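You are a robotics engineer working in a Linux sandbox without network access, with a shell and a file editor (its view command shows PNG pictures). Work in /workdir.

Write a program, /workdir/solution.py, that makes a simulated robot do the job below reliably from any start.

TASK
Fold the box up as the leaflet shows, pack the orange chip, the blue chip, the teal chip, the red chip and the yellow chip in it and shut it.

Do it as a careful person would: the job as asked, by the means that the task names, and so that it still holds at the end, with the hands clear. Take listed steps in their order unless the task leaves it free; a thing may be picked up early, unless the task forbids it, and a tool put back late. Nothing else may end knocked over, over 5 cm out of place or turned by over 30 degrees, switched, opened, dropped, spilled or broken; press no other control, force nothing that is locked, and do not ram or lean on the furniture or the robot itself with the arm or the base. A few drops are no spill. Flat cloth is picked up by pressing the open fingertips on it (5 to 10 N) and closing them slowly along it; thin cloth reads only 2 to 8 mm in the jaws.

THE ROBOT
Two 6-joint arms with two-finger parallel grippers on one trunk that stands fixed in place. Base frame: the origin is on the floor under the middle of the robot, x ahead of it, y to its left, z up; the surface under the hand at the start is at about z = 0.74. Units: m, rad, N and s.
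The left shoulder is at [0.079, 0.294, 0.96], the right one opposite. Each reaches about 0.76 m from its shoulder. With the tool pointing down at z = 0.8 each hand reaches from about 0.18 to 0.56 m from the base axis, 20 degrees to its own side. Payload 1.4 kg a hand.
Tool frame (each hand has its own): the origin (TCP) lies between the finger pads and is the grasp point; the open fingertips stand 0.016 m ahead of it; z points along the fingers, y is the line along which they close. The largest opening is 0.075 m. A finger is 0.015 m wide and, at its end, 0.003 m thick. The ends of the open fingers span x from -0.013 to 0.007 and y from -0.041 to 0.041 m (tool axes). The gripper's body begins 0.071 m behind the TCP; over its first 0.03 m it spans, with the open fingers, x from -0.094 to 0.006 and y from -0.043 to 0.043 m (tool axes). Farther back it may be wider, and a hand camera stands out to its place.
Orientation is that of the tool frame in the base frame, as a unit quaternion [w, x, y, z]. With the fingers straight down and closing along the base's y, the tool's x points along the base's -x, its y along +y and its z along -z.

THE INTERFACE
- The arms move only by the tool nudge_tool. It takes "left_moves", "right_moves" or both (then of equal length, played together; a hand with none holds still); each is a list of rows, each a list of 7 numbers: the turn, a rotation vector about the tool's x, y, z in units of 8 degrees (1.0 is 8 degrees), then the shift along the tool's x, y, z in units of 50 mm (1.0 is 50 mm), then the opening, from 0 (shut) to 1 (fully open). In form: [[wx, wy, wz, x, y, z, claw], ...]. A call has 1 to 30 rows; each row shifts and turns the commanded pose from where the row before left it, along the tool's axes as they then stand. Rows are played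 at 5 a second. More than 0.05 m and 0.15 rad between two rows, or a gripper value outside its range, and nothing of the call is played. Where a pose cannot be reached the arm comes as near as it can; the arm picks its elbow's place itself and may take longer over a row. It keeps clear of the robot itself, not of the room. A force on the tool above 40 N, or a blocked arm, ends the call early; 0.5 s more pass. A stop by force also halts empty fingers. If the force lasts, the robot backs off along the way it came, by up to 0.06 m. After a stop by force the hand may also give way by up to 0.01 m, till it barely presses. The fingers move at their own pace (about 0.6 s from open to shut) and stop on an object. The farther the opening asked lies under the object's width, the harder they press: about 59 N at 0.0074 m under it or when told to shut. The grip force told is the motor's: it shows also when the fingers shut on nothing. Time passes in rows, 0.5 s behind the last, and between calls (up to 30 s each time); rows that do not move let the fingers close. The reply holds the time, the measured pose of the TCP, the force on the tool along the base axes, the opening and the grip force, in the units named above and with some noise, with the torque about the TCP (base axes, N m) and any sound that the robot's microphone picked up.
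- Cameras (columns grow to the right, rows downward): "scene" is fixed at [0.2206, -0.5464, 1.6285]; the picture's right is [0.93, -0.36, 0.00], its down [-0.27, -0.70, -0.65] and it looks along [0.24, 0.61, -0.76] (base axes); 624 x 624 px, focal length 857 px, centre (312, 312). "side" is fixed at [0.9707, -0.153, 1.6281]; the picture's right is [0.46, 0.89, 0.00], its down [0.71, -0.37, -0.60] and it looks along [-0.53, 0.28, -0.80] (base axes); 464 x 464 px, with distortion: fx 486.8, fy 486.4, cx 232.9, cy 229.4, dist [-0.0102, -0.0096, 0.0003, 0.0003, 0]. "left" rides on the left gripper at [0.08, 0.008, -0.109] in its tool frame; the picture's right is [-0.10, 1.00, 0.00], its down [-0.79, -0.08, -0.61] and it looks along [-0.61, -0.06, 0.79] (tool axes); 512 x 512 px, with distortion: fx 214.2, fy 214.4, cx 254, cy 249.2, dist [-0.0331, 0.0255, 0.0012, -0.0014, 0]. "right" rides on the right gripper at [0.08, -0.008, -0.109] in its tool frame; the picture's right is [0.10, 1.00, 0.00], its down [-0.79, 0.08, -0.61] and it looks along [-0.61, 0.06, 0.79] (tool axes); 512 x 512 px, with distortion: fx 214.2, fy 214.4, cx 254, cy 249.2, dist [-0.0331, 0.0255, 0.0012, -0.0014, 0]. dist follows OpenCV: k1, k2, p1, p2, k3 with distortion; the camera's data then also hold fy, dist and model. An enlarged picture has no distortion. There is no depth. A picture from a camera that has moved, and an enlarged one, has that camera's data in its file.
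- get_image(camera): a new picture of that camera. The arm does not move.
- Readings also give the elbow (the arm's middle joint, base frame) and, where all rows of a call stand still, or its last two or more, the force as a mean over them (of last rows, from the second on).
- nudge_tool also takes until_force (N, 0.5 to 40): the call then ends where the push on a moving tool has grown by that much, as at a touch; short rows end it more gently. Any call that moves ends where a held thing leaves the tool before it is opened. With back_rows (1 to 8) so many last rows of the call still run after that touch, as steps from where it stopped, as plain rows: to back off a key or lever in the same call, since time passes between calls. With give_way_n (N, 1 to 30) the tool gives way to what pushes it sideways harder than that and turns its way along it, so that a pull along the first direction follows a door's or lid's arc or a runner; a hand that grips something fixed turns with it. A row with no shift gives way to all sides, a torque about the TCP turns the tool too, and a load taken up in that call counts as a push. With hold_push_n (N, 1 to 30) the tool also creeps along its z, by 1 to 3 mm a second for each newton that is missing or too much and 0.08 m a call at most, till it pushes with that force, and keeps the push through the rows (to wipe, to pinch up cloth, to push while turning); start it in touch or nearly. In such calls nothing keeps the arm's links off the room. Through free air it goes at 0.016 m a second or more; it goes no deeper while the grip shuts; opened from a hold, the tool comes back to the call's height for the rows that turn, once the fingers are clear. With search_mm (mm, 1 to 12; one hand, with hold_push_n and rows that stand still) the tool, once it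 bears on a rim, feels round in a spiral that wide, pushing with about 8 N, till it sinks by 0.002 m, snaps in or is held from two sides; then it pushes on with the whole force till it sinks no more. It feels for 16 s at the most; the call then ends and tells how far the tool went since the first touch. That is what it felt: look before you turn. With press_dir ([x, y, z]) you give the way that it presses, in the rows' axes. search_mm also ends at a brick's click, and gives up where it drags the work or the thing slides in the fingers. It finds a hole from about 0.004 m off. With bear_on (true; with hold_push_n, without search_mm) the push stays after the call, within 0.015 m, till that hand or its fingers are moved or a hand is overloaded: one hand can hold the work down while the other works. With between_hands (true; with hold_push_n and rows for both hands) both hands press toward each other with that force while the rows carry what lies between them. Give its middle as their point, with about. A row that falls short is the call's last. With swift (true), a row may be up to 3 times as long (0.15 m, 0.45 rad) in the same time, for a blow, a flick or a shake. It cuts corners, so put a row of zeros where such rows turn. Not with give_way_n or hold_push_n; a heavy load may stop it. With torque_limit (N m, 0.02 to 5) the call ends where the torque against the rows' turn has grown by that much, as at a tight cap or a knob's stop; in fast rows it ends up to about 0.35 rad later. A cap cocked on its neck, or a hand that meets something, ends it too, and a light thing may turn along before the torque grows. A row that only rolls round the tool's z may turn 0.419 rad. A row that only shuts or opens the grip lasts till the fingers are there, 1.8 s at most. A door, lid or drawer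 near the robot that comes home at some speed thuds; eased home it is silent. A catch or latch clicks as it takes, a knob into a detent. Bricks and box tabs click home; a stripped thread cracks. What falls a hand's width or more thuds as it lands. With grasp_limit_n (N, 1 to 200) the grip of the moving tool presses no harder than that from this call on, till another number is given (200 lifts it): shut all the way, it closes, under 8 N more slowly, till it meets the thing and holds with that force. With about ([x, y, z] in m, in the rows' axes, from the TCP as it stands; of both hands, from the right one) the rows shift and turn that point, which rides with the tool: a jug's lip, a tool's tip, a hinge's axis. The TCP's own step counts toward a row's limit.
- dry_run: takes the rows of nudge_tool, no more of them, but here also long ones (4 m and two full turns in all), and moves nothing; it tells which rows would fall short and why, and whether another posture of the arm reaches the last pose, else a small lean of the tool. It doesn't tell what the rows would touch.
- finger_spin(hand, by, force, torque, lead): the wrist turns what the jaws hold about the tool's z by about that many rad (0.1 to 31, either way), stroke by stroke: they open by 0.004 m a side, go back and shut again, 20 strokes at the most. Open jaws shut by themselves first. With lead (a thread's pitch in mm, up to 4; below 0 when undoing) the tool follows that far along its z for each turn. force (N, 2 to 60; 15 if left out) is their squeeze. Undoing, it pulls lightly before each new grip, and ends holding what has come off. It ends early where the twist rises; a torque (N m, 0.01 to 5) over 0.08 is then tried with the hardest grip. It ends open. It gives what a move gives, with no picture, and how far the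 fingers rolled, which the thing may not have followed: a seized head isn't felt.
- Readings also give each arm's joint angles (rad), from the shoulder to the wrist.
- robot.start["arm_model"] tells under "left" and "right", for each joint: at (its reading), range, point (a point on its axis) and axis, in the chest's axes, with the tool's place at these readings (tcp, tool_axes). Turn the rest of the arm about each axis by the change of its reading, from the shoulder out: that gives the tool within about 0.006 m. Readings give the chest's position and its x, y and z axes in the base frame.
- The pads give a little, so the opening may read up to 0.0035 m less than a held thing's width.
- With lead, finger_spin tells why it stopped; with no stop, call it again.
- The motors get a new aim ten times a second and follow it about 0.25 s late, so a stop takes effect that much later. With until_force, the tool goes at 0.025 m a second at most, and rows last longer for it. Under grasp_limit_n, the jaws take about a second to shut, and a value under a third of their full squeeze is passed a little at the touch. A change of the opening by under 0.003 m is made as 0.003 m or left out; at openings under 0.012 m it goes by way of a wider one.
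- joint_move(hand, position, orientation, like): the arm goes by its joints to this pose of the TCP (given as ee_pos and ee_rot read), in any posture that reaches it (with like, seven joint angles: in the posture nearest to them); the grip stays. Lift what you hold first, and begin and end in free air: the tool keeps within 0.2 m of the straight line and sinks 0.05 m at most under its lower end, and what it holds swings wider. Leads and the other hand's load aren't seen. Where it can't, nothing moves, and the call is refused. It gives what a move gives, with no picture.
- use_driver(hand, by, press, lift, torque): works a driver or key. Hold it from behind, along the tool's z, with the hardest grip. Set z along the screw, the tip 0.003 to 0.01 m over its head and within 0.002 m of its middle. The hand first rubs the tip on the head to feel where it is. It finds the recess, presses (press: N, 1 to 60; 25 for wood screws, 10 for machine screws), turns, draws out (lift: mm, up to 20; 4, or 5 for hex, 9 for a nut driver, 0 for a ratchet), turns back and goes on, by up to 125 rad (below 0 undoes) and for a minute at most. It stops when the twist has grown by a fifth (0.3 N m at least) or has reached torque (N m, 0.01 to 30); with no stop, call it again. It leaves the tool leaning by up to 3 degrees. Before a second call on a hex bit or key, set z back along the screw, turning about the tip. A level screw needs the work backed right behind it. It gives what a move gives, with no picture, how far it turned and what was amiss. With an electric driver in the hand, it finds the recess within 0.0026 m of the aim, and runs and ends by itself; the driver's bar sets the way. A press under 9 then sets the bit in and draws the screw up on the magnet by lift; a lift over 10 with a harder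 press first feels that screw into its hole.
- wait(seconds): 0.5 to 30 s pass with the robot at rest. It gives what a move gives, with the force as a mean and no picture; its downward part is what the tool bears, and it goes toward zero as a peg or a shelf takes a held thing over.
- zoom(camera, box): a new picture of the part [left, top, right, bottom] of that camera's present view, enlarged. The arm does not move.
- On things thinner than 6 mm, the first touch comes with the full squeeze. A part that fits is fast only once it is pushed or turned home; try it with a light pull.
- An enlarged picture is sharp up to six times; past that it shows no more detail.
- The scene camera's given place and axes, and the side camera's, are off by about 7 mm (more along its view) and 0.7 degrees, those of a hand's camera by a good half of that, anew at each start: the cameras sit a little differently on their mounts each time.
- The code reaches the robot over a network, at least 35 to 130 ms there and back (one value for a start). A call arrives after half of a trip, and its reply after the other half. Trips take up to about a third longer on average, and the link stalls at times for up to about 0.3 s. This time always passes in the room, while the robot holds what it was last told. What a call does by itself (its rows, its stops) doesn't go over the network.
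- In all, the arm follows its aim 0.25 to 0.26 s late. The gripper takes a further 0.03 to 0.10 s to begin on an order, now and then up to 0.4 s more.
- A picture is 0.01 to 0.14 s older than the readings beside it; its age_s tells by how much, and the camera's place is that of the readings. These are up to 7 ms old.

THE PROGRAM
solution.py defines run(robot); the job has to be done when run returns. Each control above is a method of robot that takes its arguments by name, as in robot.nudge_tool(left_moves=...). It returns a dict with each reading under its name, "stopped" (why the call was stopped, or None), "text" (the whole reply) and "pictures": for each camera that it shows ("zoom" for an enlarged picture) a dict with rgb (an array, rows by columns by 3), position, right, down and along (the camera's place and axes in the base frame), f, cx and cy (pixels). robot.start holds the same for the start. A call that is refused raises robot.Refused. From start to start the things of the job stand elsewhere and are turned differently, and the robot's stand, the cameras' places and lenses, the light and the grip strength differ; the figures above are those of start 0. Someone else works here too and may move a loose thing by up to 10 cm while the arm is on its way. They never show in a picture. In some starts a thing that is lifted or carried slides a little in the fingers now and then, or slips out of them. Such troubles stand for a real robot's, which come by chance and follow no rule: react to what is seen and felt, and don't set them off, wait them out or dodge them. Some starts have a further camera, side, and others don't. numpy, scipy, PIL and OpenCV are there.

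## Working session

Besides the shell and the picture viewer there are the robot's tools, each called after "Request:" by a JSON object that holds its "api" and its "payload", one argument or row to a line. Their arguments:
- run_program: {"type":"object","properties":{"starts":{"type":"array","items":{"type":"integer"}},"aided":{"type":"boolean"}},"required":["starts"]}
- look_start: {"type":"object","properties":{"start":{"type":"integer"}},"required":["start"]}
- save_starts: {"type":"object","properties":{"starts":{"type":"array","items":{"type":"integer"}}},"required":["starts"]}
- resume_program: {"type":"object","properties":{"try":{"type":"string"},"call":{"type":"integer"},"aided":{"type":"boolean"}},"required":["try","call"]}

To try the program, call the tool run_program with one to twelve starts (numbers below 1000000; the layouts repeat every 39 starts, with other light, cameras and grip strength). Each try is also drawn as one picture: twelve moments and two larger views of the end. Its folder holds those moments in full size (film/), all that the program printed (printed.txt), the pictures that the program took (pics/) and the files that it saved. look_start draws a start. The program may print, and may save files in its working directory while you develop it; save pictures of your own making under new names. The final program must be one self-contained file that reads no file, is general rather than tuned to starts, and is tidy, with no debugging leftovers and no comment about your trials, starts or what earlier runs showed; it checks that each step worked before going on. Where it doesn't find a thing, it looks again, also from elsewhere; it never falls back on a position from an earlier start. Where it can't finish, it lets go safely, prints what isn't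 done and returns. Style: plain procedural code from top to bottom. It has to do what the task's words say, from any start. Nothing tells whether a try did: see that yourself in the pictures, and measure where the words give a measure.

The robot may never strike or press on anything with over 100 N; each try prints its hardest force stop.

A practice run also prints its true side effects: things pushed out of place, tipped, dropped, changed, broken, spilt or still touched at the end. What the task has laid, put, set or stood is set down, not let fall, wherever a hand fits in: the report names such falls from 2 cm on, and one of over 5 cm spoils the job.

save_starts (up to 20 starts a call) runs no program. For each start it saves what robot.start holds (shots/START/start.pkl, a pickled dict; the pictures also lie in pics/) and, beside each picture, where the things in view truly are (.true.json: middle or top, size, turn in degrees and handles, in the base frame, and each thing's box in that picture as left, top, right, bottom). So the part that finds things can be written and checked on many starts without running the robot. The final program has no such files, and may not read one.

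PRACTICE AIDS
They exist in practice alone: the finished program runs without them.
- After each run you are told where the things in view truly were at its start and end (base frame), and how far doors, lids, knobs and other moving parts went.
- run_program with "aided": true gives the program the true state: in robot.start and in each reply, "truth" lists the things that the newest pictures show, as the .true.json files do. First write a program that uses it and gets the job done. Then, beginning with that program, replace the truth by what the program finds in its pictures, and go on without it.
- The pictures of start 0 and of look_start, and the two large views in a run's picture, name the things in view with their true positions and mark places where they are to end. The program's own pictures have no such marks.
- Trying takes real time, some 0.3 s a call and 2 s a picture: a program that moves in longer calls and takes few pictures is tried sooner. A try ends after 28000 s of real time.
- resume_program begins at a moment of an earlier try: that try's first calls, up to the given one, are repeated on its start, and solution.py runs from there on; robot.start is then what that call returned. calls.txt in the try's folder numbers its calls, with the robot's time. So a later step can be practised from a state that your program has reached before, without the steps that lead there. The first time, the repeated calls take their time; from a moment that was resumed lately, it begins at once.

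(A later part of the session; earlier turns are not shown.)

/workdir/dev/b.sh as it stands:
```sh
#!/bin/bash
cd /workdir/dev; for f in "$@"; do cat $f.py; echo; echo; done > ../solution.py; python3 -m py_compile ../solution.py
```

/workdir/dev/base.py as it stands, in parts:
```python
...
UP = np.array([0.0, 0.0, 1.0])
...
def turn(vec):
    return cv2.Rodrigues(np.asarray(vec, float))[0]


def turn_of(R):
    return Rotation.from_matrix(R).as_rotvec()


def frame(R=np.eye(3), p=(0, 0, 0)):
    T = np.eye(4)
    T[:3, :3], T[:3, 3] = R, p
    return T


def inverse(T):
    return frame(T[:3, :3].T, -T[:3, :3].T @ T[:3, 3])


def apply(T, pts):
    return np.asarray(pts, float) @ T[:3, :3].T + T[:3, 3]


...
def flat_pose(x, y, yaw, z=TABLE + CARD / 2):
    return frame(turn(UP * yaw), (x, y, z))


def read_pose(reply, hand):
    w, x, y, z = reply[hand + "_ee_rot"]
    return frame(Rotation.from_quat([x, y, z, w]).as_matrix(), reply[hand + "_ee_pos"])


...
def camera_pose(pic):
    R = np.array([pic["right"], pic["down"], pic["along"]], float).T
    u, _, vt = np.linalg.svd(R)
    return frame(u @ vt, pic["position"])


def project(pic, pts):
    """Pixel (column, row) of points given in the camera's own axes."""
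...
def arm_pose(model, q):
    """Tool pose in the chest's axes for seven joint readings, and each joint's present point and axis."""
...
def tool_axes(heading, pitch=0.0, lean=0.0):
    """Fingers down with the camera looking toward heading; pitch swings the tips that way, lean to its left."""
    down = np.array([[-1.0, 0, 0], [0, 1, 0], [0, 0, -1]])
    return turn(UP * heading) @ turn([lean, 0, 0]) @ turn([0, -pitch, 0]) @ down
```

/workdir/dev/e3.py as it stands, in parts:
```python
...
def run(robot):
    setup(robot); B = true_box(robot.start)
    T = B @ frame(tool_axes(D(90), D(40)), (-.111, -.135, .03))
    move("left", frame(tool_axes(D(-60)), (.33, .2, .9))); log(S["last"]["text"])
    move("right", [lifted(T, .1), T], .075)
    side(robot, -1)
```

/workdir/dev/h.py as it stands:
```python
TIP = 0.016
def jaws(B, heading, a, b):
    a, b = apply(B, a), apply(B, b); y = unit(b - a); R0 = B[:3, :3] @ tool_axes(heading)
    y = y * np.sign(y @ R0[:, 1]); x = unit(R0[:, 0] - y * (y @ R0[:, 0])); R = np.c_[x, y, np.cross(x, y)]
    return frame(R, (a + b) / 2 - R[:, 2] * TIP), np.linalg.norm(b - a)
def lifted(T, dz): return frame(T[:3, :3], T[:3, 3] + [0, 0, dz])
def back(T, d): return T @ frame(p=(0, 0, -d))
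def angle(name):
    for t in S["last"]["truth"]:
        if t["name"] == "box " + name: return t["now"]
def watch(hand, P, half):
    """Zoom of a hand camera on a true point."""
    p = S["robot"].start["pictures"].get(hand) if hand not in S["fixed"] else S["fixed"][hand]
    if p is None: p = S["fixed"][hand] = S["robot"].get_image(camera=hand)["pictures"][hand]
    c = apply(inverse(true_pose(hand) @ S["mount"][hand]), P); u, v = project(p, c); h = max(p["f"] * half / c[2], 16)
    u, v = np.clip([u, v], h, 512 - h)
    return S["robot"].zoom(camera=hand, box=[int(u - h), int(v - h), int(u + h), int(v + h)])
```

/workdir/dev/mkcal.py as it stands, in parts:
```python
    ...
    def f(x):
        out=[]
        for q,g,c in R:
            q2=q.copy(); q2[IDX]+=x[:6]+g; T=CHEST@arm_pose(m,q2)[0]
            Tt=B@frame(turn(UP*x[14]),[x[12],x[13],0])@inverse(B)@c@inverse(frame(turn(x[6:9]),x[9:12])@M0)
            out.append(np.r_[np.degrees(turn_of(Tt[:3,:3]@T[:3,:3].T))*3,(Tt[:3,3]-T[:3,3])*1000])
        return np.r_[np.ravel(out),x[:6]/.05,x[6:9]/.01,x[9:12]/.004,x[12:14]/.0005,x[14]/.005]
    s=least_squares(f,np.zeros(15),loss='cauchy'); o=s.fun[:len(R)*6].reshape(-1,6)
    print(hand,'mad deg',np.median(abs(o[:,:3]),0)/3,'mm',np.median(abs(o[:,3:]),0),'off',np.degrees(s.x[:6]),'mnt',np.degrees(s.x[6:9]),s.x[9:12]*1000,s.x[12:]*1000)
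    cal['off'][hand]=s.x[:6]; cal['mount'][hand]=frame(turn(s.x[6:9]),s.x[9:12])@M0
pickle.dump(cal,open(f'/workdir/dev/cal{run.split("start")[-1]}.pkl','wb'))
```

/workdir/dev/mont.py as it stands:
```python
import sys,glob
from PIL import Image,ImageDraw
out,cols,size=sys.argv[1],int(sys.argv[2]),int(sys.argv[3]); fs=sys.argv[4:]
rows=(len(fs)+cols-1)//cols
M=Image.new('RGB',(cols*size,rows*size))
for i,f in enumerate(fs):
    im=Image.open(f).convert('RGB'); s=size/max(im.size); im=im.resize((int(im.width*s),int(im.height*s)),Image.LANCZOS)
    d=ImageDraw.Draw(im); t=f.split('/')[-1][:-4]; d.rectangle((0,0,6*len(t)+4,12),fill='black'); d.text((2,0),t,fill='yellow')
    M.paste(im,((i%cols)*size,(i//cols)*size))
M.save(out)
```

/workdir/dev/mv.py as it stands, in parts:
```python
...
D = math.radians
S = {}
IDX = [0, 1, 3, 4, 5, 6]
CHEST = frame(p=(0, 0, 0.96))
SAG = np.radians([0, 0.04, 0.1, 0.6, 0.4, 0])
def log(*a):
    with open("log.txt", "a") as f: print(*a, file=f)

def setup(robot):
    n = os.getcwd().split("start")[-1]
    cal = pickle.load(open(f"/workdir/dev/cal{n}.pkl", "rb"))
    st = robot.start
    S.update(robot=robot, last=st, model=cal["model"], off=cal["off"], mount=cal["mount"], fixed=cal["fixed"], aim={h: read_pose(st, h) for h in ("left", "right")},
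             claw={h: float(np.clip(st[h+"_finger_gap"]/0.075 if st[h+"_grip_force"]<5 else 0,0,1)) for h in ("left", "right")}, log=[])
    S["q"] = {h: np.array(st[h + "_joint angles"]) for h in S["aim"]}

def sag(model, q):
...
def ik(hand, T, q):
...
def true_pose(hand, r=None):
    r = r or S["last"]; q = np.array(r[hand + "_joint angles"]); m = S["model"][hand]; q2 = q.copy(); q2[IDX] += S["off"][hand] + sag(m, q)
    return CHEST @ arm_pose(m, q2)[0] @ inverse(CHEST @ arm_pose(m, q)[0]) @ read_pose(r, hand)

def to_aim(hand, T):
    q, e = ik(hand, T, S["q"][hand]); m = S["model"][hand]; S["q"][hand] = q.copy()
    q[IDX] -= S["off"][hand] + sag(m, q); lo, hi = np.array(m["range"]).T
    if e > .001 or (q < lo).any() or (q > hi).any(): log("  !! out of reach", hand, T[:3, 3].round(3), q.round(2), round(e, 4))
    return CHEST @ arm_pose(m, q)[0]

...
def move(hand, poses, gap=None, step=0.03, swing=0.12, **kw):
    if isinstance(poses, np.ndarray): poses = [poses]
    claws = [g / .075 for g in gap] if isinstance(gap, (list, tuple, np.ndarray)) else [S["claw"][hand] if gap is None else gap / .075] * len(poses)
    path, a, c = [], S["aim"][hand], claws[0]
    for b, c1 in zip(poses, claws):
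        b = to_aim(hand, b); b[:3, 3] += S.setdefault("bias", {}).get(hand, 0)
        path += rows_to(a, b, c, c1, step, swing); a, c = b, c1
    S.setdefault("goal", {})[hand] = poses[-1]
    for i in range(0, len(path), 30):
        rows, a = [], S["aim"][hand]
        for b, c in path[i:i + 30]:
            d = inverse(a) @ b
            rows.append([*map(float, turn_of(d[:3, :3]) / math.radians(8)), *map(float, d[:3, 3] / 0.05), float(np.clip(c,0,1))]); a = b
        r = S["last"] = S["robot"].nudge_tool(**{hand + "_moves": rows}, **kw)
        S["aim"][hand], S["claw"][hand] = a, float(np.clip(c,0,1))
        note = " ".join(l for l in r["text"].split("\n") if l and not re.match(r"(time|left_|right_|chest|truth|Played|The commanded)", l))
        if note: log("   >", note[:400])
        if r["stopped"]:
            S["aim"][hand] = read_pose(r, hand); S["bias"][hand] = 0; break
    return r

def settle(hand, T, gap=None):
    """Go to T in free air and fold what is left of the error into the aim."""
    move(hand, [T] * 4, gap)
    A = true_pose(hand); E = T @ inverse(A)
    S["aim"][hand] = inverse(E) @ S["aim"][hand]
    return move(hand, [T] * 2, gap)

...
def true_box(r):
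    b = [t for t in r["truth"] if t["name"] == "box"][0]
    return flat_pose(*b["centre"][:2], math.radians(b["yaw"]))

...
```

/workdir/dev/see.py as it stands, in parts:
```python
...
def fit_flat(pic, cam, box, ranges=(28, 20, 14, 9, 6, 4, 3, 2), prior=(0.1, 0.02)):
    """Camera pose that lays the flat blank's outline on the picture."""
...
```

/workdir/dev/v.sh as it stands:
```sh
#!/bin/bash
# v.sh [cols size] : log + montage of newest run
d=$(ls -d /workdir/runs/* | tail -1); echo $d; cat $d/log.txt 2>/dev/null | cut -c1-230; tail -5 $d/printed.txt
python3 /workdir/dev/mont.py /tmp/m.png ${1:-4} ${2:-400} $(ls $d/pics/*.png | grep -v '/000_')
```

View /tmp/m.png

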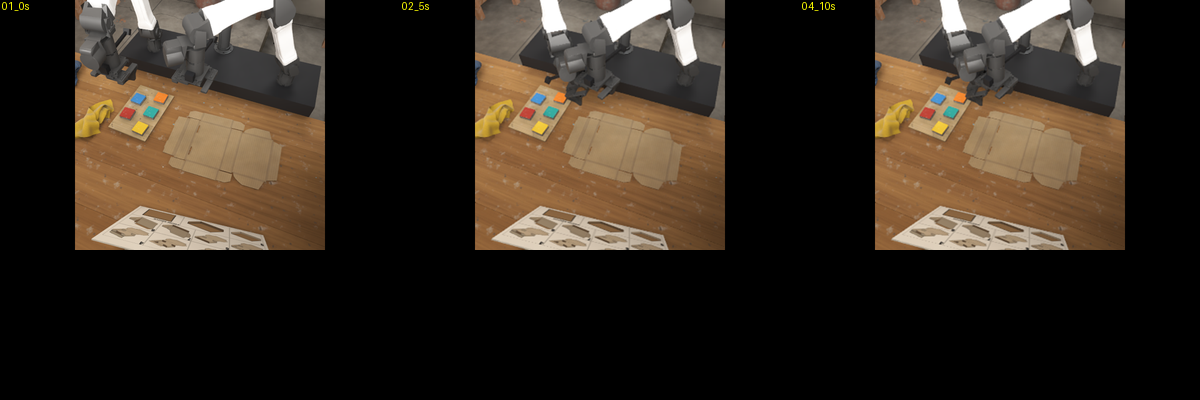

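Request:
{"api": "run_program", "payload": {
  "starts": [12],
  "aided": true
}}

```text
start 12: the program ran to its end; ended at 27 s after 31 calls; force stops 0; side effects: none; picture: runs/014_start12/film.png
truly, at the start (base frame, m): box middle [0.392, 0.09, 0.741], turned 3.0 degrees; orange chip middle [0.257, -0.189, 0.757], turned -89.0 degrees; box inside top [0.392, 0.092, 0.743], turned 3.0 degrees; blue chip middle [0.297, -0.281, 0.757], turned -94.0 degrees; teal chip middle [0.345, -0.193, 0.757], turned -92.0 degrees; red chip middle [0.385, -0.284, 0.757], turned -88.0 degrees; yellow chip middle [0.433, -0.196, 0.757], turned -95.0 degrees; chip board middle [0.343, -0.238, 0.744], turned -92.0 degrees; box left front ear middle [0.278, -0.011, 0.741], turned to -0.0 degrees (shut 90.0, open 0.0); box left side middle [0.273, 0.083, 0.741], turned to 0.0 degrees (shut 90.0, open 0.0); box front wall middle [0.397, -0.002, 0.741], turned to -0.0 degrees (shut 90.0, open 0.0); box wall top middle [0.398, -0.028, 0.741], turned to -0.0 degrees (shut 90.0, open 0.0); box inner wall middle [0.4, -0.053, 0.741], turned to 0.0 degrees (shut 90.0, open 0.0); box left back ear middle [0.268, 0.174, 0.741], turned to 0.0 degrees (shut 90.0, open 0.0); yellow cloth middle [0.461, -0.409, 0.757], its own corners [[0.449, -0.427, 0.754], [0.337, -0.405, 0.749], [0.501, -0.349, 0.741], [0.576, -0.455, 0.741]], 28% lying open; box back wall middle [0.386, 0.182, 0.741], turned to -0.0 degrees (shut 90.0, open 0.0)
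truly, at the end (base frame, m): box middle [0.392, 0.09, 0.741], turned 3.0 degrees; orange chip middle [0.257, -0.189, 0.757], turned -89.0 degrees; box inside top [0.392, 0.092, 0.743], turned 3.0 degrees; blue chip middle [0.297, -0.281, 0.757], turned -94.0 degrees; teal chip middle [0.345, -0.193, 0.757], turned -92.0 degrees; red chip middle [0.385, -0.284, 0.757], turned -88.0 degrees; yellow chip middle [0.433, -0.196, 0.757], turned -95.0 degrees; box left front ear middle [0.278, -0.011, 0.741], turned to -0.0 degrees (shut 90.0, open 0.0); box left side middle [0.273, 0.083, 0.741], turned to 0.0 degrees (shut 90.0, open 0.0); box left back ear middle [0.268, 0.174, 0.741], turned to 0.0 degrees (shut 90.0, open 0.0); box wall top middle [0.398, -0.028, 0.741], turned to -0.0 degrees (shut 90.0, open 0.0); box inner wall middle [0.4, -0.053, 0.741], turned to 0.0 degrees (shut 90.0, open 0.0); box front wall middle [0.397, -0.002, 0.741], turned to -0.0 degrees (shut 90.0, open 0.0); box back wall middle [0.386, 0.182, 0.741], turned to -0.0 degrees (shut 90.0, open 0.0); box left lid wing middle [0.273, 0.264, 0.741], turned to 0.0 degrees (shut 90.0, open 0.0); chip board middle [0.343, -0.238, 0.744], turned -92.0 degrees
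truly, parts that move: box left front ear turns from 90 (shut) to 0 (open) degrees: -0 at the start, -0 to -0 on the way, -0 at the end; box left side turns from 90 (shut) to 0 (open) degrees: 0 at the start, 0 to 0 on the way, 0 at the end; box front wall turns from 90 (shut) to 0 (open) degrees: -0 at the start, -0 to -0 on the way, -0 at the end; box wall top turns from 90 (shut) to 0 (open) degrees: -0 at the start, -0 to -0 on the way, -0 at the end; box inner wall turns from 90 (shut) to 0 (open) degrees: 0 at the start, 0 to 0 on the way, 0 at the end; box left back ear turns from 90 (shut) to 0 (open) degrees: 0 at the start, 0 to 0 on the way, 0 at the end; box back wall turns from 90 (shut) to 0 (open) degrees: -0 at the start, -0 to -0 on the way, -0 at the end; box left lid wing turns from 90 (shut) to 0 (open) degrees: 0 at the start, 0 to 0 on the way, 0 at the end
```

```bash
cd /workdir; dev/v.sh 4 400 | cut -c1-200 | grep -v '^\(left_\|right_\|chest\|truth\)'
```

```text
/workdir/runs/014_start12
   > left joints allow a turn about the tool's z of: [1.396, -2.793]
time: 2.5
left joints allow a turn about the tool's z of: [1.396, -2.793]
   > right joints allow a turn about the tool's z of: [3.142, -1.222]
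   > left hand out of reach, approached as far as the arm can: row 6 (row 6: the arm would meet the other arm; short by 0.008 m and 0.017 rad) left joints allow a turn about the tool's z of: [1.571, 0
   > left joints allow a turn about the tool's z of: [1.571, 0.0]
   > left hand out of reach, approached as far as the arm can: row 1 (row 1: the arm would meet the other arm; short by 0.017 m and 0.035 rad) left joints allow a turn about the tool's z of: [1.571, 0
   > left joints allow a turn about the tool's z of: [0.175, 0.0]
down 12.5s err [ 7.7 28.3 19.7] [0. 1. 5.] F [-0.  0.  1.] gap 75.0 0.0   box [0.392, 0.09, 0.741] 3 tilt 0
   > left joints allow a turn about the tool's z of: [0.175, 0.0]
th 0 g 68.1 13.5s err [ 6.7 28.4 19.3] [-0.  1.  4.] F [1. 0. 1.] gap 68.0 0.0   box [0.392, 0.09, 0.741] 3 tilt 0
   > left joints allow a turn about the tool's z of: [0.175, 0.0]
th 0 g 62.1 14.5s err [ 7.6 28.5 18.5] [-0.  1.  4.] F [ 1. -2. -0.] gap 61.9 0.0   box [0.392, 0.09, 0.741] 3 tilt 0
   > left joints allow a turn about the tool's z of: [0.175, 0.0]
th 2 g 59.0 15.5s err [ 7.8 28.6 17.7] [-0. -0.  5.] F [-2.  2.  1.] gap 59.0 0.0   box [0.392, 0.09, 0.741] 3 tilt 0
   > left joints allow a turn about the tool's z of: [0.175, 0.0]
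th 5 g 56.8 16.5s err [ 7.7 28.  16.9] [-0. -2.  4.] F [-1.  2.  0.] gap 56.1 0.2   box [0.392, 0.09, 0.741] 3 tilt 0
   > left hand out of reach, approached as far as the arm can: row 1 (row 1: the arm would meet the other arm; short by 0.002 m and 0.052 rad) left joints allow a turn about the tool's z of: [0.175, 0
th 9 g 54.6 17.5s err [ 6.8 27.9 15.5] [ 0. -5.  4.] F [-1.  2.  0.] gap 56.1 0.1   box [0.392, 0.09, 0.741] 3 tilt 0
   > left hand out of reach, approached as far as the arm can: row 1 (row 1: the arm would meet the other arm; short by 0.002 m and 0.07 rad) left joints allow a turn about the tool's z of: [0.175, 0.
th 14 g 52.2 19.0s err [ 6.5 28.  14. ] [ 1. -9.  5.] F [-1.  1. -0.] gap 52.1 0.1   box [0.392, 0.09, 0.741] 3 tilt 0
   > left hand out of reach, approached as far as the arm can: row 1 (row 1: the arm would meet the other arm; short by 0.002 m and 0.087 rad) left joints allow a turn about the tool's z of: [0.175, 0
th 20 g 49.7 20.5s err [ 4.7 27.9 12.3] [  1. -14.   5.] F [-0. -1. -0.] gap 48.9 0.1   box [0.392, 0.09, 0.741] 3 tilt 0
   > left hand out of reach, approached as far as the arm can: row 1 (row 1: the arm would meet the other arm; short by 0.002 m and 0.105 rad) left joints allow a turn about the tool's z of: [0.175, 0
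th 26 g 47.2 21.5s err [ 3.4 27.8 10.8] [  1. -20.   5.] F [ 0. -1.  0.] gap 48.9 0.1   box [0.392, 0.09, 0.741] 3 tilt 0
   > left hand out of reach, approached as far as the arm can: row 1 (row 1: the arm would meet the other arm; short by 0.002 m and 0.105 rad) left joints allow a turn about the tool's z of: [0.175, 0
th 32 g 44.8 22.5s err [ 1.8 27.7  9.6] [  2. -26.   5.] F [-0.  0. -0.] gap 44.9 0.1   box [0.392, 0.09, 0.741] 3 tilt 0
   > left hand out of reach, approached as far as the arm can: row 1 (row 1: the arm would meet the other arm; short by 0.001 m and 0.052 rad) left joints allow a turn about the tool's z of: [0.175, 0
th 38 g 42.4 24.0s err [-0.  27.6  8.7] [  3. -32.   4.] F [ 0.  0. -0.] gap 42.0 0.1   box [0.392, 0.09, 0.741] 3 tilt 0
   > left hand out of reach, approached as far as the arm can: row 1 (row 1: the arm would meet the other arm; short by 0.001 m and 0.07 rad) left joints allow a turn about the tool's z of: [0.175, 0.
th 44 g 40.3 25.0s err [-2.1 27.5  8.3] [  3. -40.   4.] F [-0. -0. -0.] gap 42.0 0.1   box [0.392, 0.09, 0.741] 3 tilt 0
   > left joints allow a turn about the tool's z of: [0.175, -0.175]
   > left joints allow a turn about the tool's z of: [0.524, -2.618]
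up 27.0s err [-25.1  29.6  -4.2] [  5. -40.   4.] F [ 5.  0. -5.] gap 69.9 0.1   box [0.392, 0.09, 0.741] 3 tilt 0
```

```bash
cd /workdir; python3 - <<'EOF'
s=open('dev/mv.py').read()
s=s.replace('(time|left_|right_|chest|truth|Played|The commanded)','(time|left_|right_|chest|truth|\\w+ joints allow)').replace('note[:400]','note[:200]')
s=s.replace('''        if r["stopped"]:''','''        if r["stopped"] or "out of reach" in r["text"]:''')
open('dev/mv.py','w').write(s)
s=open('dev/e3.py').read()
s=s.replace('; log(S["last"]["text"])','').replace('-.04,','0,').replace('(-.111, -.135, .03)','(-.111, -.175, .035)')
open('dev/e3.py','w').write(s)
EOF
dev/b.sh base mv h e3
```

```text
(no output)
```

Request:
{"api": "run_program", "payload": {
  "starts": [12],
  "aided": true
}}

```text
start 12: the program ran to its end; ended at 29 s after 31 calls; force stops 0; side effects: none; picture: runs/015_start12/film.png
truly, at the start (base frame, m): box middle [0.392, 0.09, 0.741], turned 3.0 degrees; orange chip middle [0.257, -0.189, 0.757], turned -89.0 degrees; box inside top [0.392, 0.092, 0.743], turned 3.0 degrees; blue chip middle [0.297, -0.281, 0.757], turned -94.0 degrees; teal chip middle [0.345, -0.193, 0.757], turned -92.0 degrees; red chip middle [0.385, -0.284, 0.757], turned -88.0 degrees; yellow chip middle [0.433, -0.196, 0.757], turned -95.0 degrees; chip board middle [0.343, -0.238, 0.744], turned -92.0 degrees; box left front ear middle [0.278, -0.011, 0.741], turned to -0.0 degrees (shut 90.0, open 0.0); box left side middle [0.273, 0.083, 0.741], turned to 0.0 degrees (shut 90.0, open 0.0); box front wall middle [0.397, -0.002, 0.741], turned to -0.0 degrees (shut 90.0, open 0.0); box wall top middle [0.398, -0.028, 0.741], turned to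 -0.0 degrees (shut 90.0, open 0.0); box inner wall middle [0.4, -0.053, 0.741], turned to 0.0 degrees (shut 90.0, open 0.0); box left back ear middle [0.268, 0.174, 0.741], turned to 0.0 degrees (shut 90.0, open 0.0); yellow cloth middle [0.461, -0.409, 0.757], its own corners [[0.449, -0.427, 0.754], [0.337, -0.405, 0.749], [0.501, -0.349, 0.741], [0.576, -0.455, 0.741]], 28% lying open; box back wall middle [0.386, 0.182, 0.741], turned to -0.0 degrees (shut 90.0, open 0.0)
truly, at the end (base frame, m): box middle [0.386, 0.089, 0.742], turned 3.0 degrees; orange chip middle [0.257, -0.189, 0.757], turned -89.0 degrees; box inside top [0.386, 0.091, 0.743], turned 3.0 degrees; blue chip middle [0.297, -0.281, 0.757], turned -94.0 degrees; teal chip middle [0.345, -0.193, 0.757], turned -92.0 degrees; red chip middle [0.385, -0.284, 0.757], turned -88.0 degrees; yellow chip middle [0.433, -0.196, 0.757], turned -95.0 degrees; box left side middle [0.267, 0.083, 0.742], turned to 0.5 degrees (shut 90.0, open 0.0); box left front ear middle [0.272, -0.011, 0.742], turned to -0.0 degrees (shut 90.0, open 0.0); box left back ear middle [0.263, 0.174, 0.742], turned to 0.2 degrees (shut 90.0, open 0.0); box inner wall middle [0.393, -0.054, 0.742], turned to -0.0 degrees (shut 90.0, open 0.0); box wall top middle [0.392, -0.028, 0.742], turned to -0.0 degrees (shut 90.0, open 0.0); box front wall middle [0.391, -0.002, 0.742], turned to 0.1 degrees (shut 90.0, open 0.0); box back wall middle [0.381, 0.181, 0.742], turned to -0.0 degrees (shut 90.0, open 0.0); chip board middle [0.343, -0.238, 0.744], turned -92.0 degrees; box left lid wing middle [0.268, 0.265, 0.742], turned to 0.0 degrees (shut 90.0, open 0.0)
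truly, parts that move: box left front ear turns from 90 (shut) to 0 (open) degrees: -0 at the start, -0 to -0 on the way, -0 at the end; box left side turns from 90 (shut) to 0 (open) degrees: 0 at the start, 0 to 11.8 on the way, 0.5 at the end; box front wall turns from 90 (shut) to 0 (open) degrees: -0 at the start, -0 to 0.2 on the way, 0.1 at the end; box wall top turns from 90 (shut) to 0 (open) degrees: -0 at the start, -0 to -0 on the way, -0 at the end; box inner wall turns from 90 (shut) to 0 (open) degrees: 0 at the start, 0 to 0 on the way, -0 at the end; box left back ear turns from 90 (shut) to 0 (open) degrees: 0 at the start, 0 to 0.2 on the way, 0.2 at the end; box back wall turns from 90 (shut) to 0 (open) degrees: -0 at the start, -0 to 0.1 on the way, -0 at the end; box left lid wing turns from 90 (shut) to 0 (open) degrees: 0 at the start, 0 to 0 on the way, 0 at the end
```

```bash
cd /workdir; dev/v.sh 4 400 | cut -c1-150
```

```text
/workdir/runs/015_start12
down 12.7s err [-1.6  3.4  6.1] [1. 0. 0.] F [-3. -1. 16.] gap 74.8 0.0   box [0.392, 0.09, 0.741] 3 tilt 0
th 0 g 68.1 13.7s err [-1.4  3.7  6.1] [1. 0. 0.] F [ 0. -3. 21.] gap 68.3 3.1   box [0.389, 0.09, 0.741] 3 tilt 0
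th 0 g 62.1 15.2s err [-1.6  3.6  6.1] [ 1.  0. -0.] F [-2. -2. 19.] gap 63.2 4.3   box [0.386, 0.09, 0.741] 3 tilt 0
th 2 g 59.0 16.2s err [-1.3  3.4  5.5] [ 2. -1.  0.] F [-5. -1. 17.] gap 60.9 9.7   box [0.385, 0.09, 0.741] 3 tilt 0
th 5 g 56.8 17.2s err [-1.7  3.8  5.7] [ 1. -0.  0.] F [-7. -1. 16.] gap 58.8 13.4  Lside=4 box [0.385, 0.09, 0.741] 3 tilt 0
th 9 g 54.6 18.7s err [-2.3  3.9  6.1] [1. 0. 0.] F [-5. -0. 17.] gap 57.5 13.6  Lside=8 box [0.386, 0.09, 0.741] 3 tilt 0
th 14 g 52.2 19.7s err [-2.2  3.6  5.9] [ 2. -0.  0.] F [-4. -2. 15.] gap 53.3 3.8  Lside=12 box [0.387, 0.09, 0.741] 3 tilt 0
th 20 g 49.7 21.2s err [-3.1  3.4  6.3] [1. 1. 0.] F [-2. -2. 12.] gap 49.1 0.1   box [0.387, 0.09, 0.741] 3 tilt 0
th 26 g 47.2 22.7s err [-1.9  3.2  6.4] [ 2. -0.  1.] F [-2. -1. 11.] gap 46.0 0.1   box [0.387, 0.089, 0.741] 3 tilt 0
th 32 g 44.8 23.7s err [-1.   3.1  6.7] [ 2. -0.  1.] F [ 0. -1. 11.] gap 46.0 0.1   box [0.387, 0.089, 0.741] 3 tilt 0
th 38 g 42.4 24.9s err [-0.3  3.2  7.1] [ 2. -0.  1.] F [ 0. -0. 10.] gap 42.6 0.0   box [0.386, 0.089, 0.741] 3 tilt 0
th 44 g 40.3 26.1s err [0.5 2.5 6.7] [ 2. -1.  1.] F [ 1.  1. 10.] gap 39.3 0.0   box [0.385, 0.089, 0.741] 3 tilt 0
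up 28.6s err [ 1.3 -1.2 -4.8] [-0. -1. -0.] F [ 2. -0. -2.] gap 70.1 0.0   box [0.386, 0.089, 0.742] 3 tilt 0
```

View /tmp/m.png

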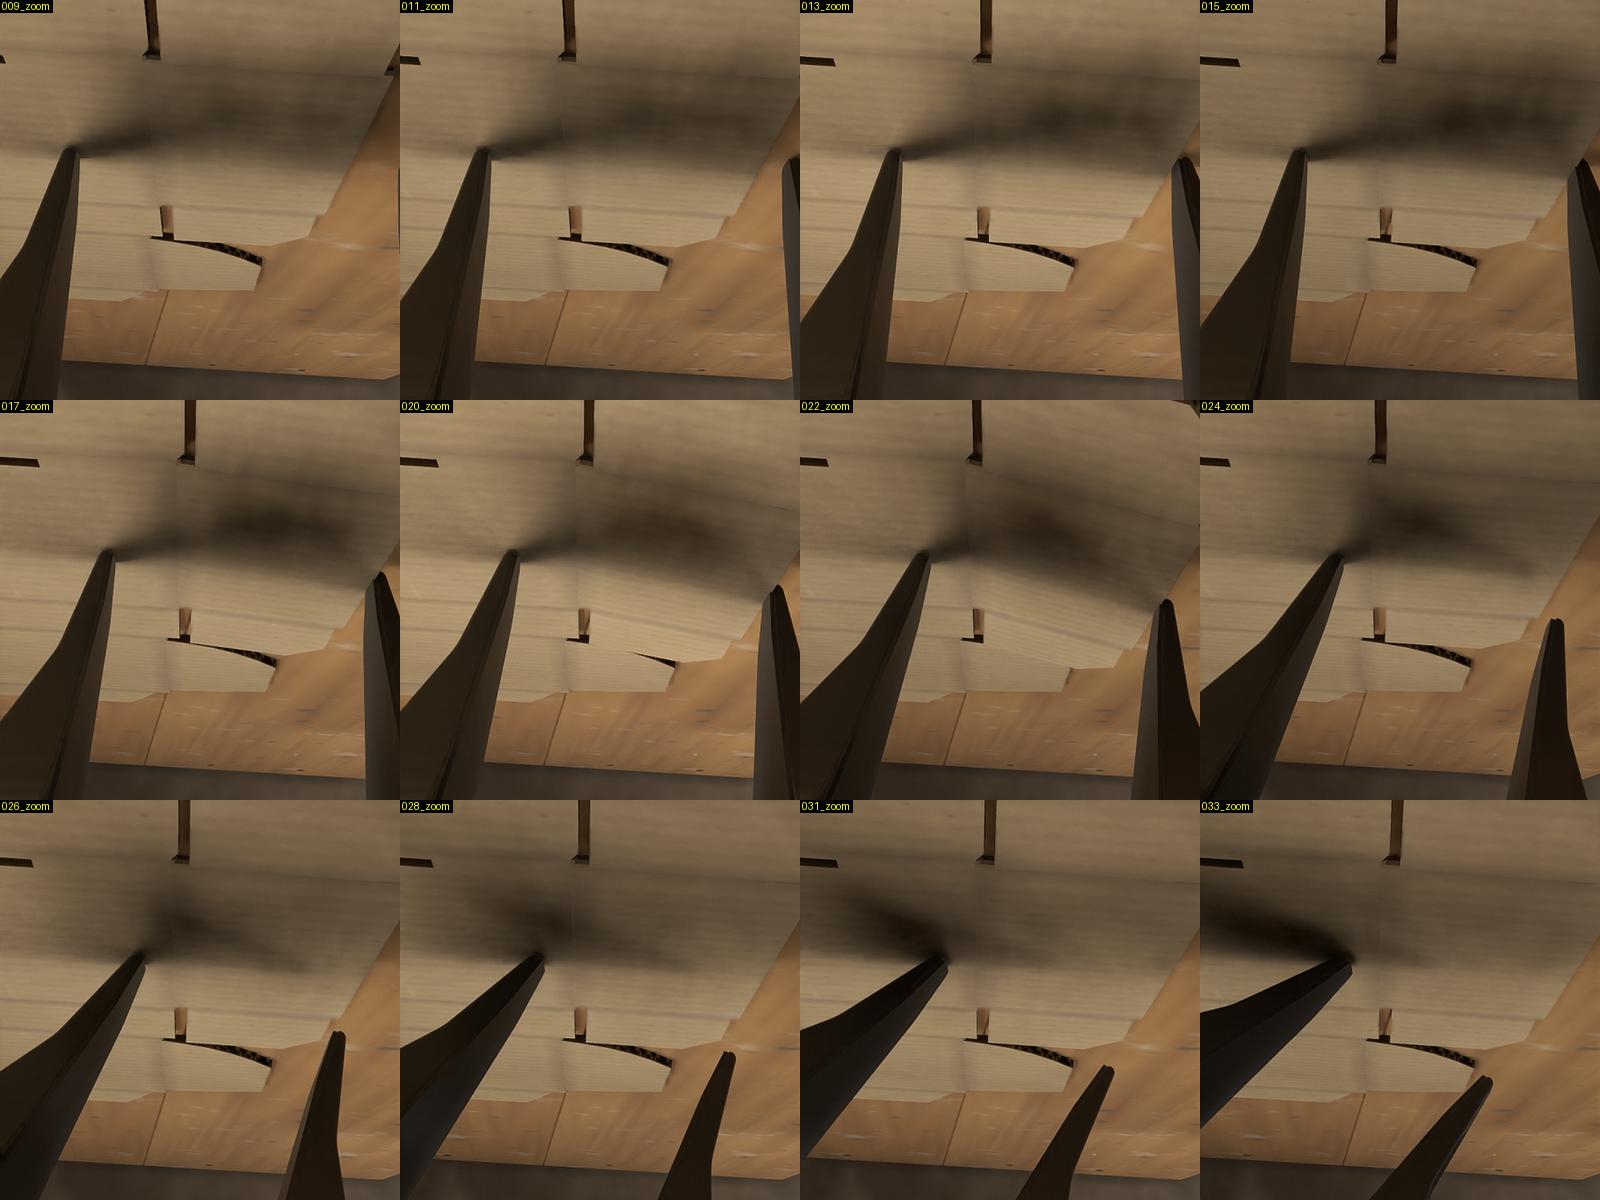

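```bash
cd /workdir; python3 - <<'EOF'
import cv2,numpy as np
d='runs/015_start12/pics/'
ims=[]
for n,c in (('013',(488,210)),('015',(488,212)),('017',(486,230)),('020',(480,245)),('022',(468,262))):
    im=cv2.imread(d+n+'_zoom.png'); im=cv2.copyMakeBorder(im,0,0,0,40,cv2.BORDER_CONSTANT)
    im=im[c[1]-40:c[1]+40,c[0]-40:c[0]+40]; im=np.uint8(255*(im/255.)**.6)
    ims.append(cv2.resize(im,(320,320),interpolation=cv2.INTER_CUBIC)[::-1,::-1])
cv2.imwrite('/tmp/m.png',np.hstack(ims))
EOF
```

```text
(no output)
```

View /tmp/m.png

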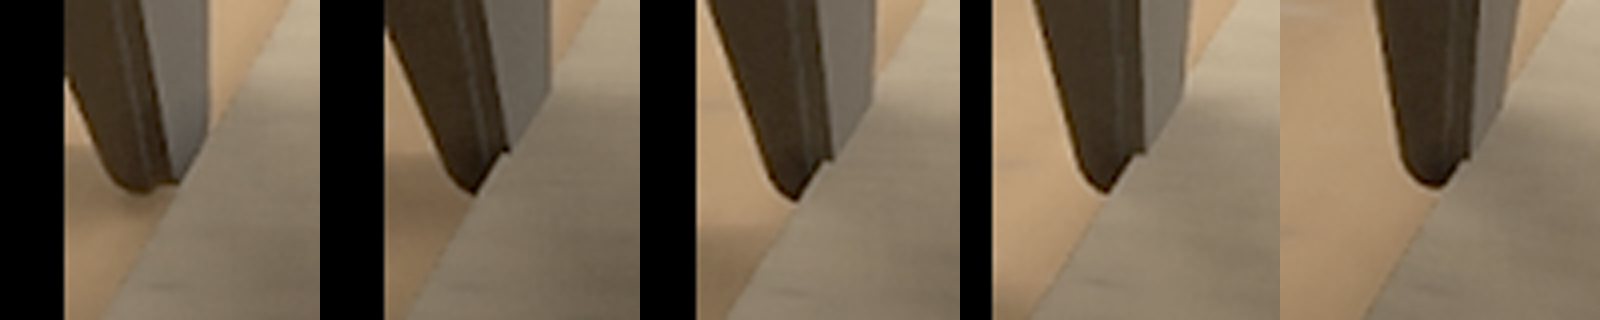

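```bash
cd /workdir; cat > /tmp/a.py <<'EOF'
import json
for f in 'base mv see dbg'.split(): exec(open(f'/workdir/dev/{f}.py').read())
cal=pickle.load(open('dev/cal12.pkl','rb')); st=pickle.load(open('shots/12/start.pkl','rb'))
M0=inverse(read_pose(st,'left'))@camera_pose(st['pictures']['left']); M=cal['mount']['left']
print(M0[:3,3]*1000,M[:3,3]*1000,np.degrees(turn_of(M[:3,:3]@M0[:3,:3].T)),np.degrees(cal['off']['left']))
p=json.load(open('runs/007_start12/pics/006_zoom.json')); im=cv2.imread('runs/007_start12/pics/006_zoom.png'); print({k:v for k,v in p.items()})
p['rgb']=im[...,::-1]
c0=camera_pose(p); B=flat_pose(.392,.09,D(3))
ims=[]
for s in (1,-1):
    for MM,col in ((M0,(255,0,0)),(M,(0,0,255))):
        u,v=project(p,apply(inverse(MM),[.005,s*.039,.0155])); print(s,u,v); cv2.circle(im,(int(u),int(v)),2,col,-1)
cv2.imwrite('/tmp/m.png',cv2.resize(im[150:330,60:460],None,fx=3,fy=3,interpolation=cv2.INTER_CUBIC))
EOF
python3 /tmp/a.py
```

```text
[  81.77    6.92 -109.54] [  82.69    5.98 -112.36] [ 0.02 -0.08  0.07] [-0.51 -0.53 -0.23 -1.92 -2.59 -2.44]
{'position': [0.2686, 0.166, 0.8848], 'right': [0.9987, -0.0124, 0.0497], 'down': [-0.0383, -0.8262, 0.5621], 'along': [0.0341, -0.5633, -0.8255], 'f': 433.4, 'cx': 252.9, 'cy': 285.6, 'age_s': 0.128}
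1 371.2483505021254 228.70105192300338
1 372.47032424094874 225.84882625684332
-1 140.83892463613637 248.70184014262637
-1 146.18727884403785 245.78295710408332
```

View /tmp/m.png

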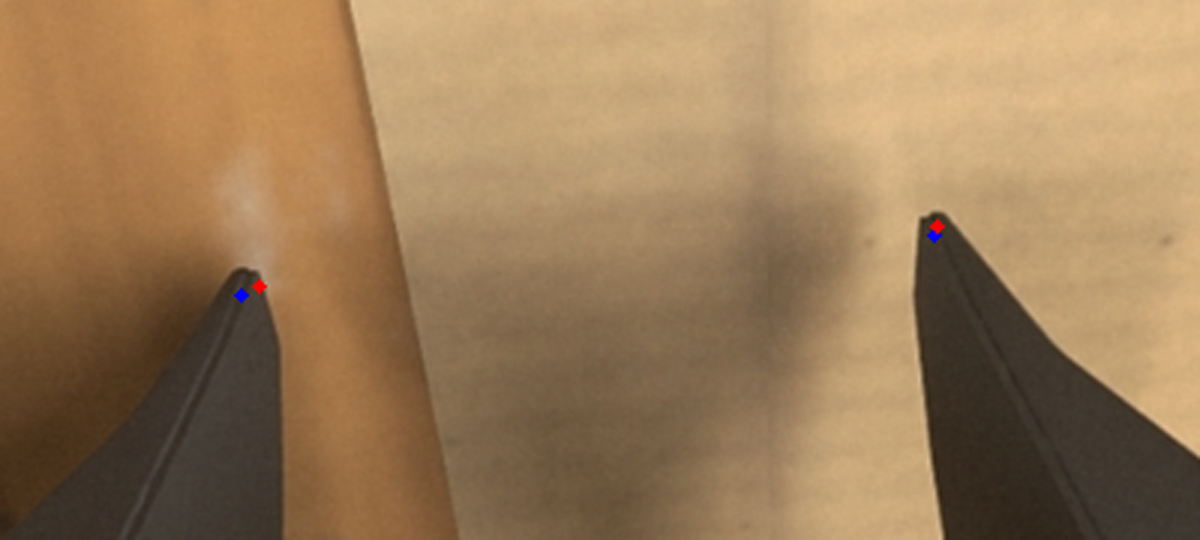

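```bash
cd /workdir; cat > /tmp/a.py <<'EOF'
import json
for f in 'base mv see dbg'.split(): exec(open(f'/workdir/dev/{f}.py').read())
cal=pickle.load(open('dev/cal12.pkl','rb')); st=pickle.load(open('shots/12/start.pkl','rb'))
M0=inverse(read_pose(st,'left'))@camera_pose(st['pictures']['left']); M=cal['mount']['left']; m=cal['model']['left']
S['model']=cal['model']; B=flat_pose(.392,.09,D(3))
def check(p,q0):
    c0=camera_pose(p); q,e=ik('left',c0@inverse(M0),q0); q2=q.copy(); q2[IDX]+=cal['off']['left']+sag(m,q)
    T=CHEST@arm_pose(m,q2)[0]; c,h,n=fit_flat(p,T@M,B,ranges=(20,14,9,6,4,3,2)); Tt=c@inverse(M)
    qt,_=ik('left',Tt,q2)
    print(h,n,'dp',(Tt[:3,3]-T[:3,3])*1000,'dR',np.degrees(turn_of(Tt[:3,:3]@T[:3,:3].T)),'dq',np.degrees(qt-q2)[IDX],'g',(sag(m,q)/np.maximum(SAG,1e-9))[3:5])
    return c
for run,n in (('007','006'),('007','015')):
    p=json.load(open(f'runs/{run}_start12/pics/{n}_zoom.json')); p['rgb']=cv2.imread(f'runs/{run}_start12/pics/{n}_zoom.png')[...,::-1].copy()
    c=check(p,[-.7,.3,0,1,1.3,1.5,0])
L=pickle.load(open('runs/006_start12/log.pkl','rb'))
for e in L['log']:
    if e['cam']=='left': check(e['pic'],e['state']['left_joint angles'])
EOF
python3 /tmp/a.py
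```

```text
83 148 dp [-3.28  4.23  0.1 ] dR [0.63 0.11 0.19] dq [ 0.11 -0.39  0.82  0.15  0.31  0.3 ] g [ 0.13 -0.06]
75 147 dp [-2.32  0.6   3.5 ] dR [ 0.16 -1.08 -0.09] dq [ 0.72 -1.18  1.09 -0.43  0.95  0.63] g [ 0.09 -0.07]
182 226 dp [-4.2   3.15  1.18] dR [-0.25 -0.    0.02] dq [-0.77 -0.68  0.85  0.03 -0.27 -0.76] g [0.18 0.13]
321 511 dp [-3.46  2.47  0.58] dR [-0.09 -0.12  0.24] dq [-0.28 -0.99  1.63 -0.77 -0.03 -0.06] g [-0.49  0.02]
248 290 dp [-3.6   2.93 -1.95] dR [ 0.51  0.1  -0.  ] dq [ 0.3  -0.23  0.88 -0.07  0.27  0.26] g [ 0.56 -0.25]
202 243 dp [-2.85  3.68 -0.43] dR [-0.19 -0.07  0.18] dq [-0.3  -1.21  2.31 -1.33 -0.13 -0.16] g [-0.03 -0.33]
298 319 dp [-2.15  3.81  0.36] dR [ 0.37 -0.15  0.15] dq [-0.06 -0.86  0.71  0.29  0.38 -0.08] g [0.83 0.02]
292 318 dp [-4.05  2.71 -0.84] dR [-0.01  0.07 -0.26] dq [ 0.07 -1.36  2.64 -1.26 -0.06 -0.19] g [ 0.21 -0.15]
168 291 dp [-3.3   3.59  0.54] dR [-0.04  0.05  0.14] dq [-0.55 -0.74  1.14 -0.34  0.11 -0.39] g [-0.59  0.01]
377 407 dp [-4.07  4.92 -1.94] dR [ 0.13 -0.09 -0.11] dq [ 0.1  -1.14  2.21 -1.04  0.14 -0.05] g [ 0.5  -0.21]
190 243 dp [-2.52  3.3  -1.6 ] dR [ 0.32 -0.39 -0.09] dq [ 0.14 -0.67  1.42 -0.79  0.47 -0.19] g [ 0.91 -0.04]
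356 500 dp [-3.41  3.49  0.13] dR [ 0.15 -0.44  0.09] dq [-0.45 -1.1   1.37 -0.56  0.24 -0.37] g [-0.05  0.2 ]
204 296 dp [-3.    1.41  0.59] dR [ 0.37 -0.13 -0.22] dq [ 0.13 -0.65  0.81 -0.06  0.31 -0.26] g [0.91 0.07]
390 425 dp [-2.31  3.13  1.67] dR [-0.07 -0.11  0.06] dq [-0.46 -0.67  0.73  0.04 -0.08 -0.45] g [0.15 0.24]
223 300 dp [-4.27  3.4  -0.94] dR [ 0.11 -0.02  0.1 ] dq [ 0.11 -1.52  3.16 -1.54  0.07  0.22] g [-0.02 -0.14]
416 505 dp [-3.84  3.13 -0.09] dR [ 0.03  0.02 -0.16] dq [-0.24 -0.89  1.12 -0.21 -0.08 -0.4 ] g [ 0.51 -0.03]
332 353 dp [-3.09  1.64  1.59] dR [ 0.11 -0.49 -0.05] dq [-0.03 -1.71  2.65 -1.37  0.22 -0.06] g [0.01 0.16]
227 258 dp [-3.9   3.33  0.2 ] dR [ 0.24  0.2  -0.13] dq [ 0.02 -1.09  2.03 -0.66  0.03 -0.12] g [ 0.43 -0.21]
206 221 dp [-3.88  3.61 -0.99] dR [ 0.53 -0.1  -0.22] dq [ 0.11 -1.02  2.09 -0.8   0.45 -0.21] g [0.48 0.05]
365 456 dp [-2.58  3.01  0.27] dR [-0.09 -0.1   0.11] dq [-0.4  -0.76  1.15 -0.46 -0.06 -0.3 ] g [0.03 0.06]
207 241 dp [-3.89  3.72 -1.04] dR [ 0.34 -0.01  0.09] dq [ 0.19 -0.74  1.72 -0.68  0.19  0.29] g [-0.03 -0.09]
251 327 dp [-2.99  4.95  0.52] dR [ 0.11 -0.22  0.15] dq [-0.41 -2.57  4.95 -2.48  0.24 -0.21] g [-0.42  0.16]
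257 294 dp [-3.4   2.67  0.6 ] dR [-0.06 -0.23 -0.32] dq [-0.5  -0.72  0.91 -0.19 -0.29 -0.8 ] g [0.62 0.16]
284 464 dp [-3.87  5.03 -0.75] dR [-0.07 -0.1   0.32] dq [-0.3  -1.53  3.07 -1.66 -0.01  0.02] g [-0.62 -0.07]
```

```bash
cd /workdir; python3 - <<'EOF'
s=open('dev/mkcal.py').read()
s=s.replace("off={},","off={},shift={},").replace("x[12:14]/.0005,x[14]/.005","x[12:14]/.01,x[14]/.005")
s=s.replace("    cal['off'][hand]=","    cal['shift'][hand]=inverse(B@frame(turn(UP*s.x[14]),[s.x[12],s.x[13],0])@inverse(B))\n    cal['off'][hand]=")
open('dev/mkcal.py','w').write(s)
s=open('dev/mv.py').read()
s=s.replace('off=cal["off"],','off=cal["off"], shift=cal["shift"],')
s=s.replace('return CHEST @ arm_pose(m, q2)[0] @ inverse','return S["shift"][hand] @ CHEST @ arm_pose(m, q2)[0] @ inverse')
s=s.replace('q, e = ik(hand, T, S["q"][hand]); m','q, e = ik(hand, inverse(S["shift"][hand]) @ T, S["q"][hand]); m')
open('dev/mv.py','w').write(s)
EOF
python3 dev/mkcal.py 006_start12; python3 dev/mkcal.py 006_start37; python3 -c "
import pickle
for n in (12,37): st=pickle.load(open(f'shots/{n}/start.pkl','rb')); print(st['chest position'], st['chest axes'])"
```

```text
left mad deg [0.14 0.11 0.13] mm [0.43 0.36 0.65] off [-0.47 -0.51 -0.27 -1.9  -2.59 -2.43] mnt [ 0.02 -0.07  0.07] [ 0.8  -1.05 -2.88] [ 3.3  -3.74 -0.02]
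right mad deg [0.09 0.06 0.16] mm [0.52 0.66 0.58] off [ 0.12 -0.1  -0.2  -1.29  2.57  0.06] mnt [-0.37 -0.18 -0.03] [-3.94  3.54 -0.09] [ 3.31 -6.52  0.61]
left mad deg [0.3  0.2  0.12] mm [0.52 0.93 1.16] off [ 0.44 -0.41  0.05  1.53  1.2  -2.76] mnt [-0.08 -0.21  0.05] [-2.38  0.29  1.17] [-8.68 -4.4   0.98]
right mad deg [0.12 0.13 0.17] mm [0.32 0.55 0.51] off [-1.01 -0.25 -0.18 -1.24 -1.15  1.2 ] mnt [-0.38  0.07  0.02] [1.92 1.64 1.72] [6.09 0.51 0.66]
[-0.0002, -0.0, 0.9599] [[1.0, 0.0, 0.0], [0.0, 1.0, 0.0], [0.0, 0.0, 1.0]]
[0.0001, 0.0001, 0.96] [[1.0, 0.0, 0.0], [0.0, 1.0, 0.0], [0.0, 0.0, 1.0]]
```

```bash
cd /workdir
cat > dev/e3.py <<'EOF'
def crease(B, x, y, out):
    return B @ frame(turn(UP * D(out)), (x, y, 0))
def best_heading(C, h="left"):
    v = C[:3, :3].T @ (C[:3, 3] - [.06, .3 if h == "left" else -.3, 0])
    return D(90) if v[1] > 0 else D(-90)
def scoop(robot, name, place, L, dz, rows, tag, h="left"):
    C = crease(true_box(S["last"]), *place); hd = best_heading(C)
    def at(d, r, th, dz): return jaws(C, hd, (-d, 0, .0015 + dz), (r * math.cos(D(th)), 0, -.0015 + dz + L * math.sin(D(th))))
    T, g = at(rows[0][0], L + .004, 0, .008)
    move(h, lifted(T, .03), g); settle(h, T, g)
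    T, g = at(rows[0][0], L + .004, 0, dz); move(h, [T] * 3, g); F0 = S["last"][h + "_contact_force"][2]
    T = at(rows[0][0] - .003, L + .001, 0, dz)[0]; g -= .006
    move(h, [T] * 2, g); G0 = S["last"][h + "_grip_force"]
    P = [at(d - .003, L + .001 - e, th, dz) for d, e, th in rows[1:]]
    move(h, [p[0] for p in P], [p[1] for p in P], swing=.14); a = angle(name); r = S["last"]; T, g = P[-1]
    move(h, [lifted(T, .010)], g + .01); move(h, lifted(T, .04), .07)
    log(tag, name, "F0", F0, "G0", G0, "F", r[h + "_contact_force"][2], "G", r[h + "_grip_force"], "gap", r[h + "_finger_gap"], round(g, 4), "angle", a, "rest", angle(name))

def run(robot):
    setup(robot); B = true_box(robot.start)
    move("left", frame(tool_axes(D(-60)), (.33, .2, .9)))
    move("right", frame(tool_axes(0), (0.3, -0.3, 0.95)))
    rows = [(.024, 0, 0), (.021, 0, 3), (.018, 0, 10), (.015, 0, 18), (.012, 0, 26), (.010, 0, 34)]
    for k in range(2): scoop(robot, "left side", (-.0965, 0, 180), .045, -.004, rows, k)
    for k in range(2): scoop(robot, "right side", (.0965, 0, 0), .045, -.005, rows, k)
    for k in range(2): scoop(robot, "inner wall", (0, -.1209, -90), .0416, -.005, rows, k)
    for k in range(2): scoop(robot, "left lid wing", (-.0923, .19, 180), .037, -.004, rows, k)
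    for k in range(2): scoop(robot, "lid flap", (0, .2422, 90), .0366, -.004, rows, k)
EOF
dev/b.sh base mv h e3
```

```text
(no output)
```

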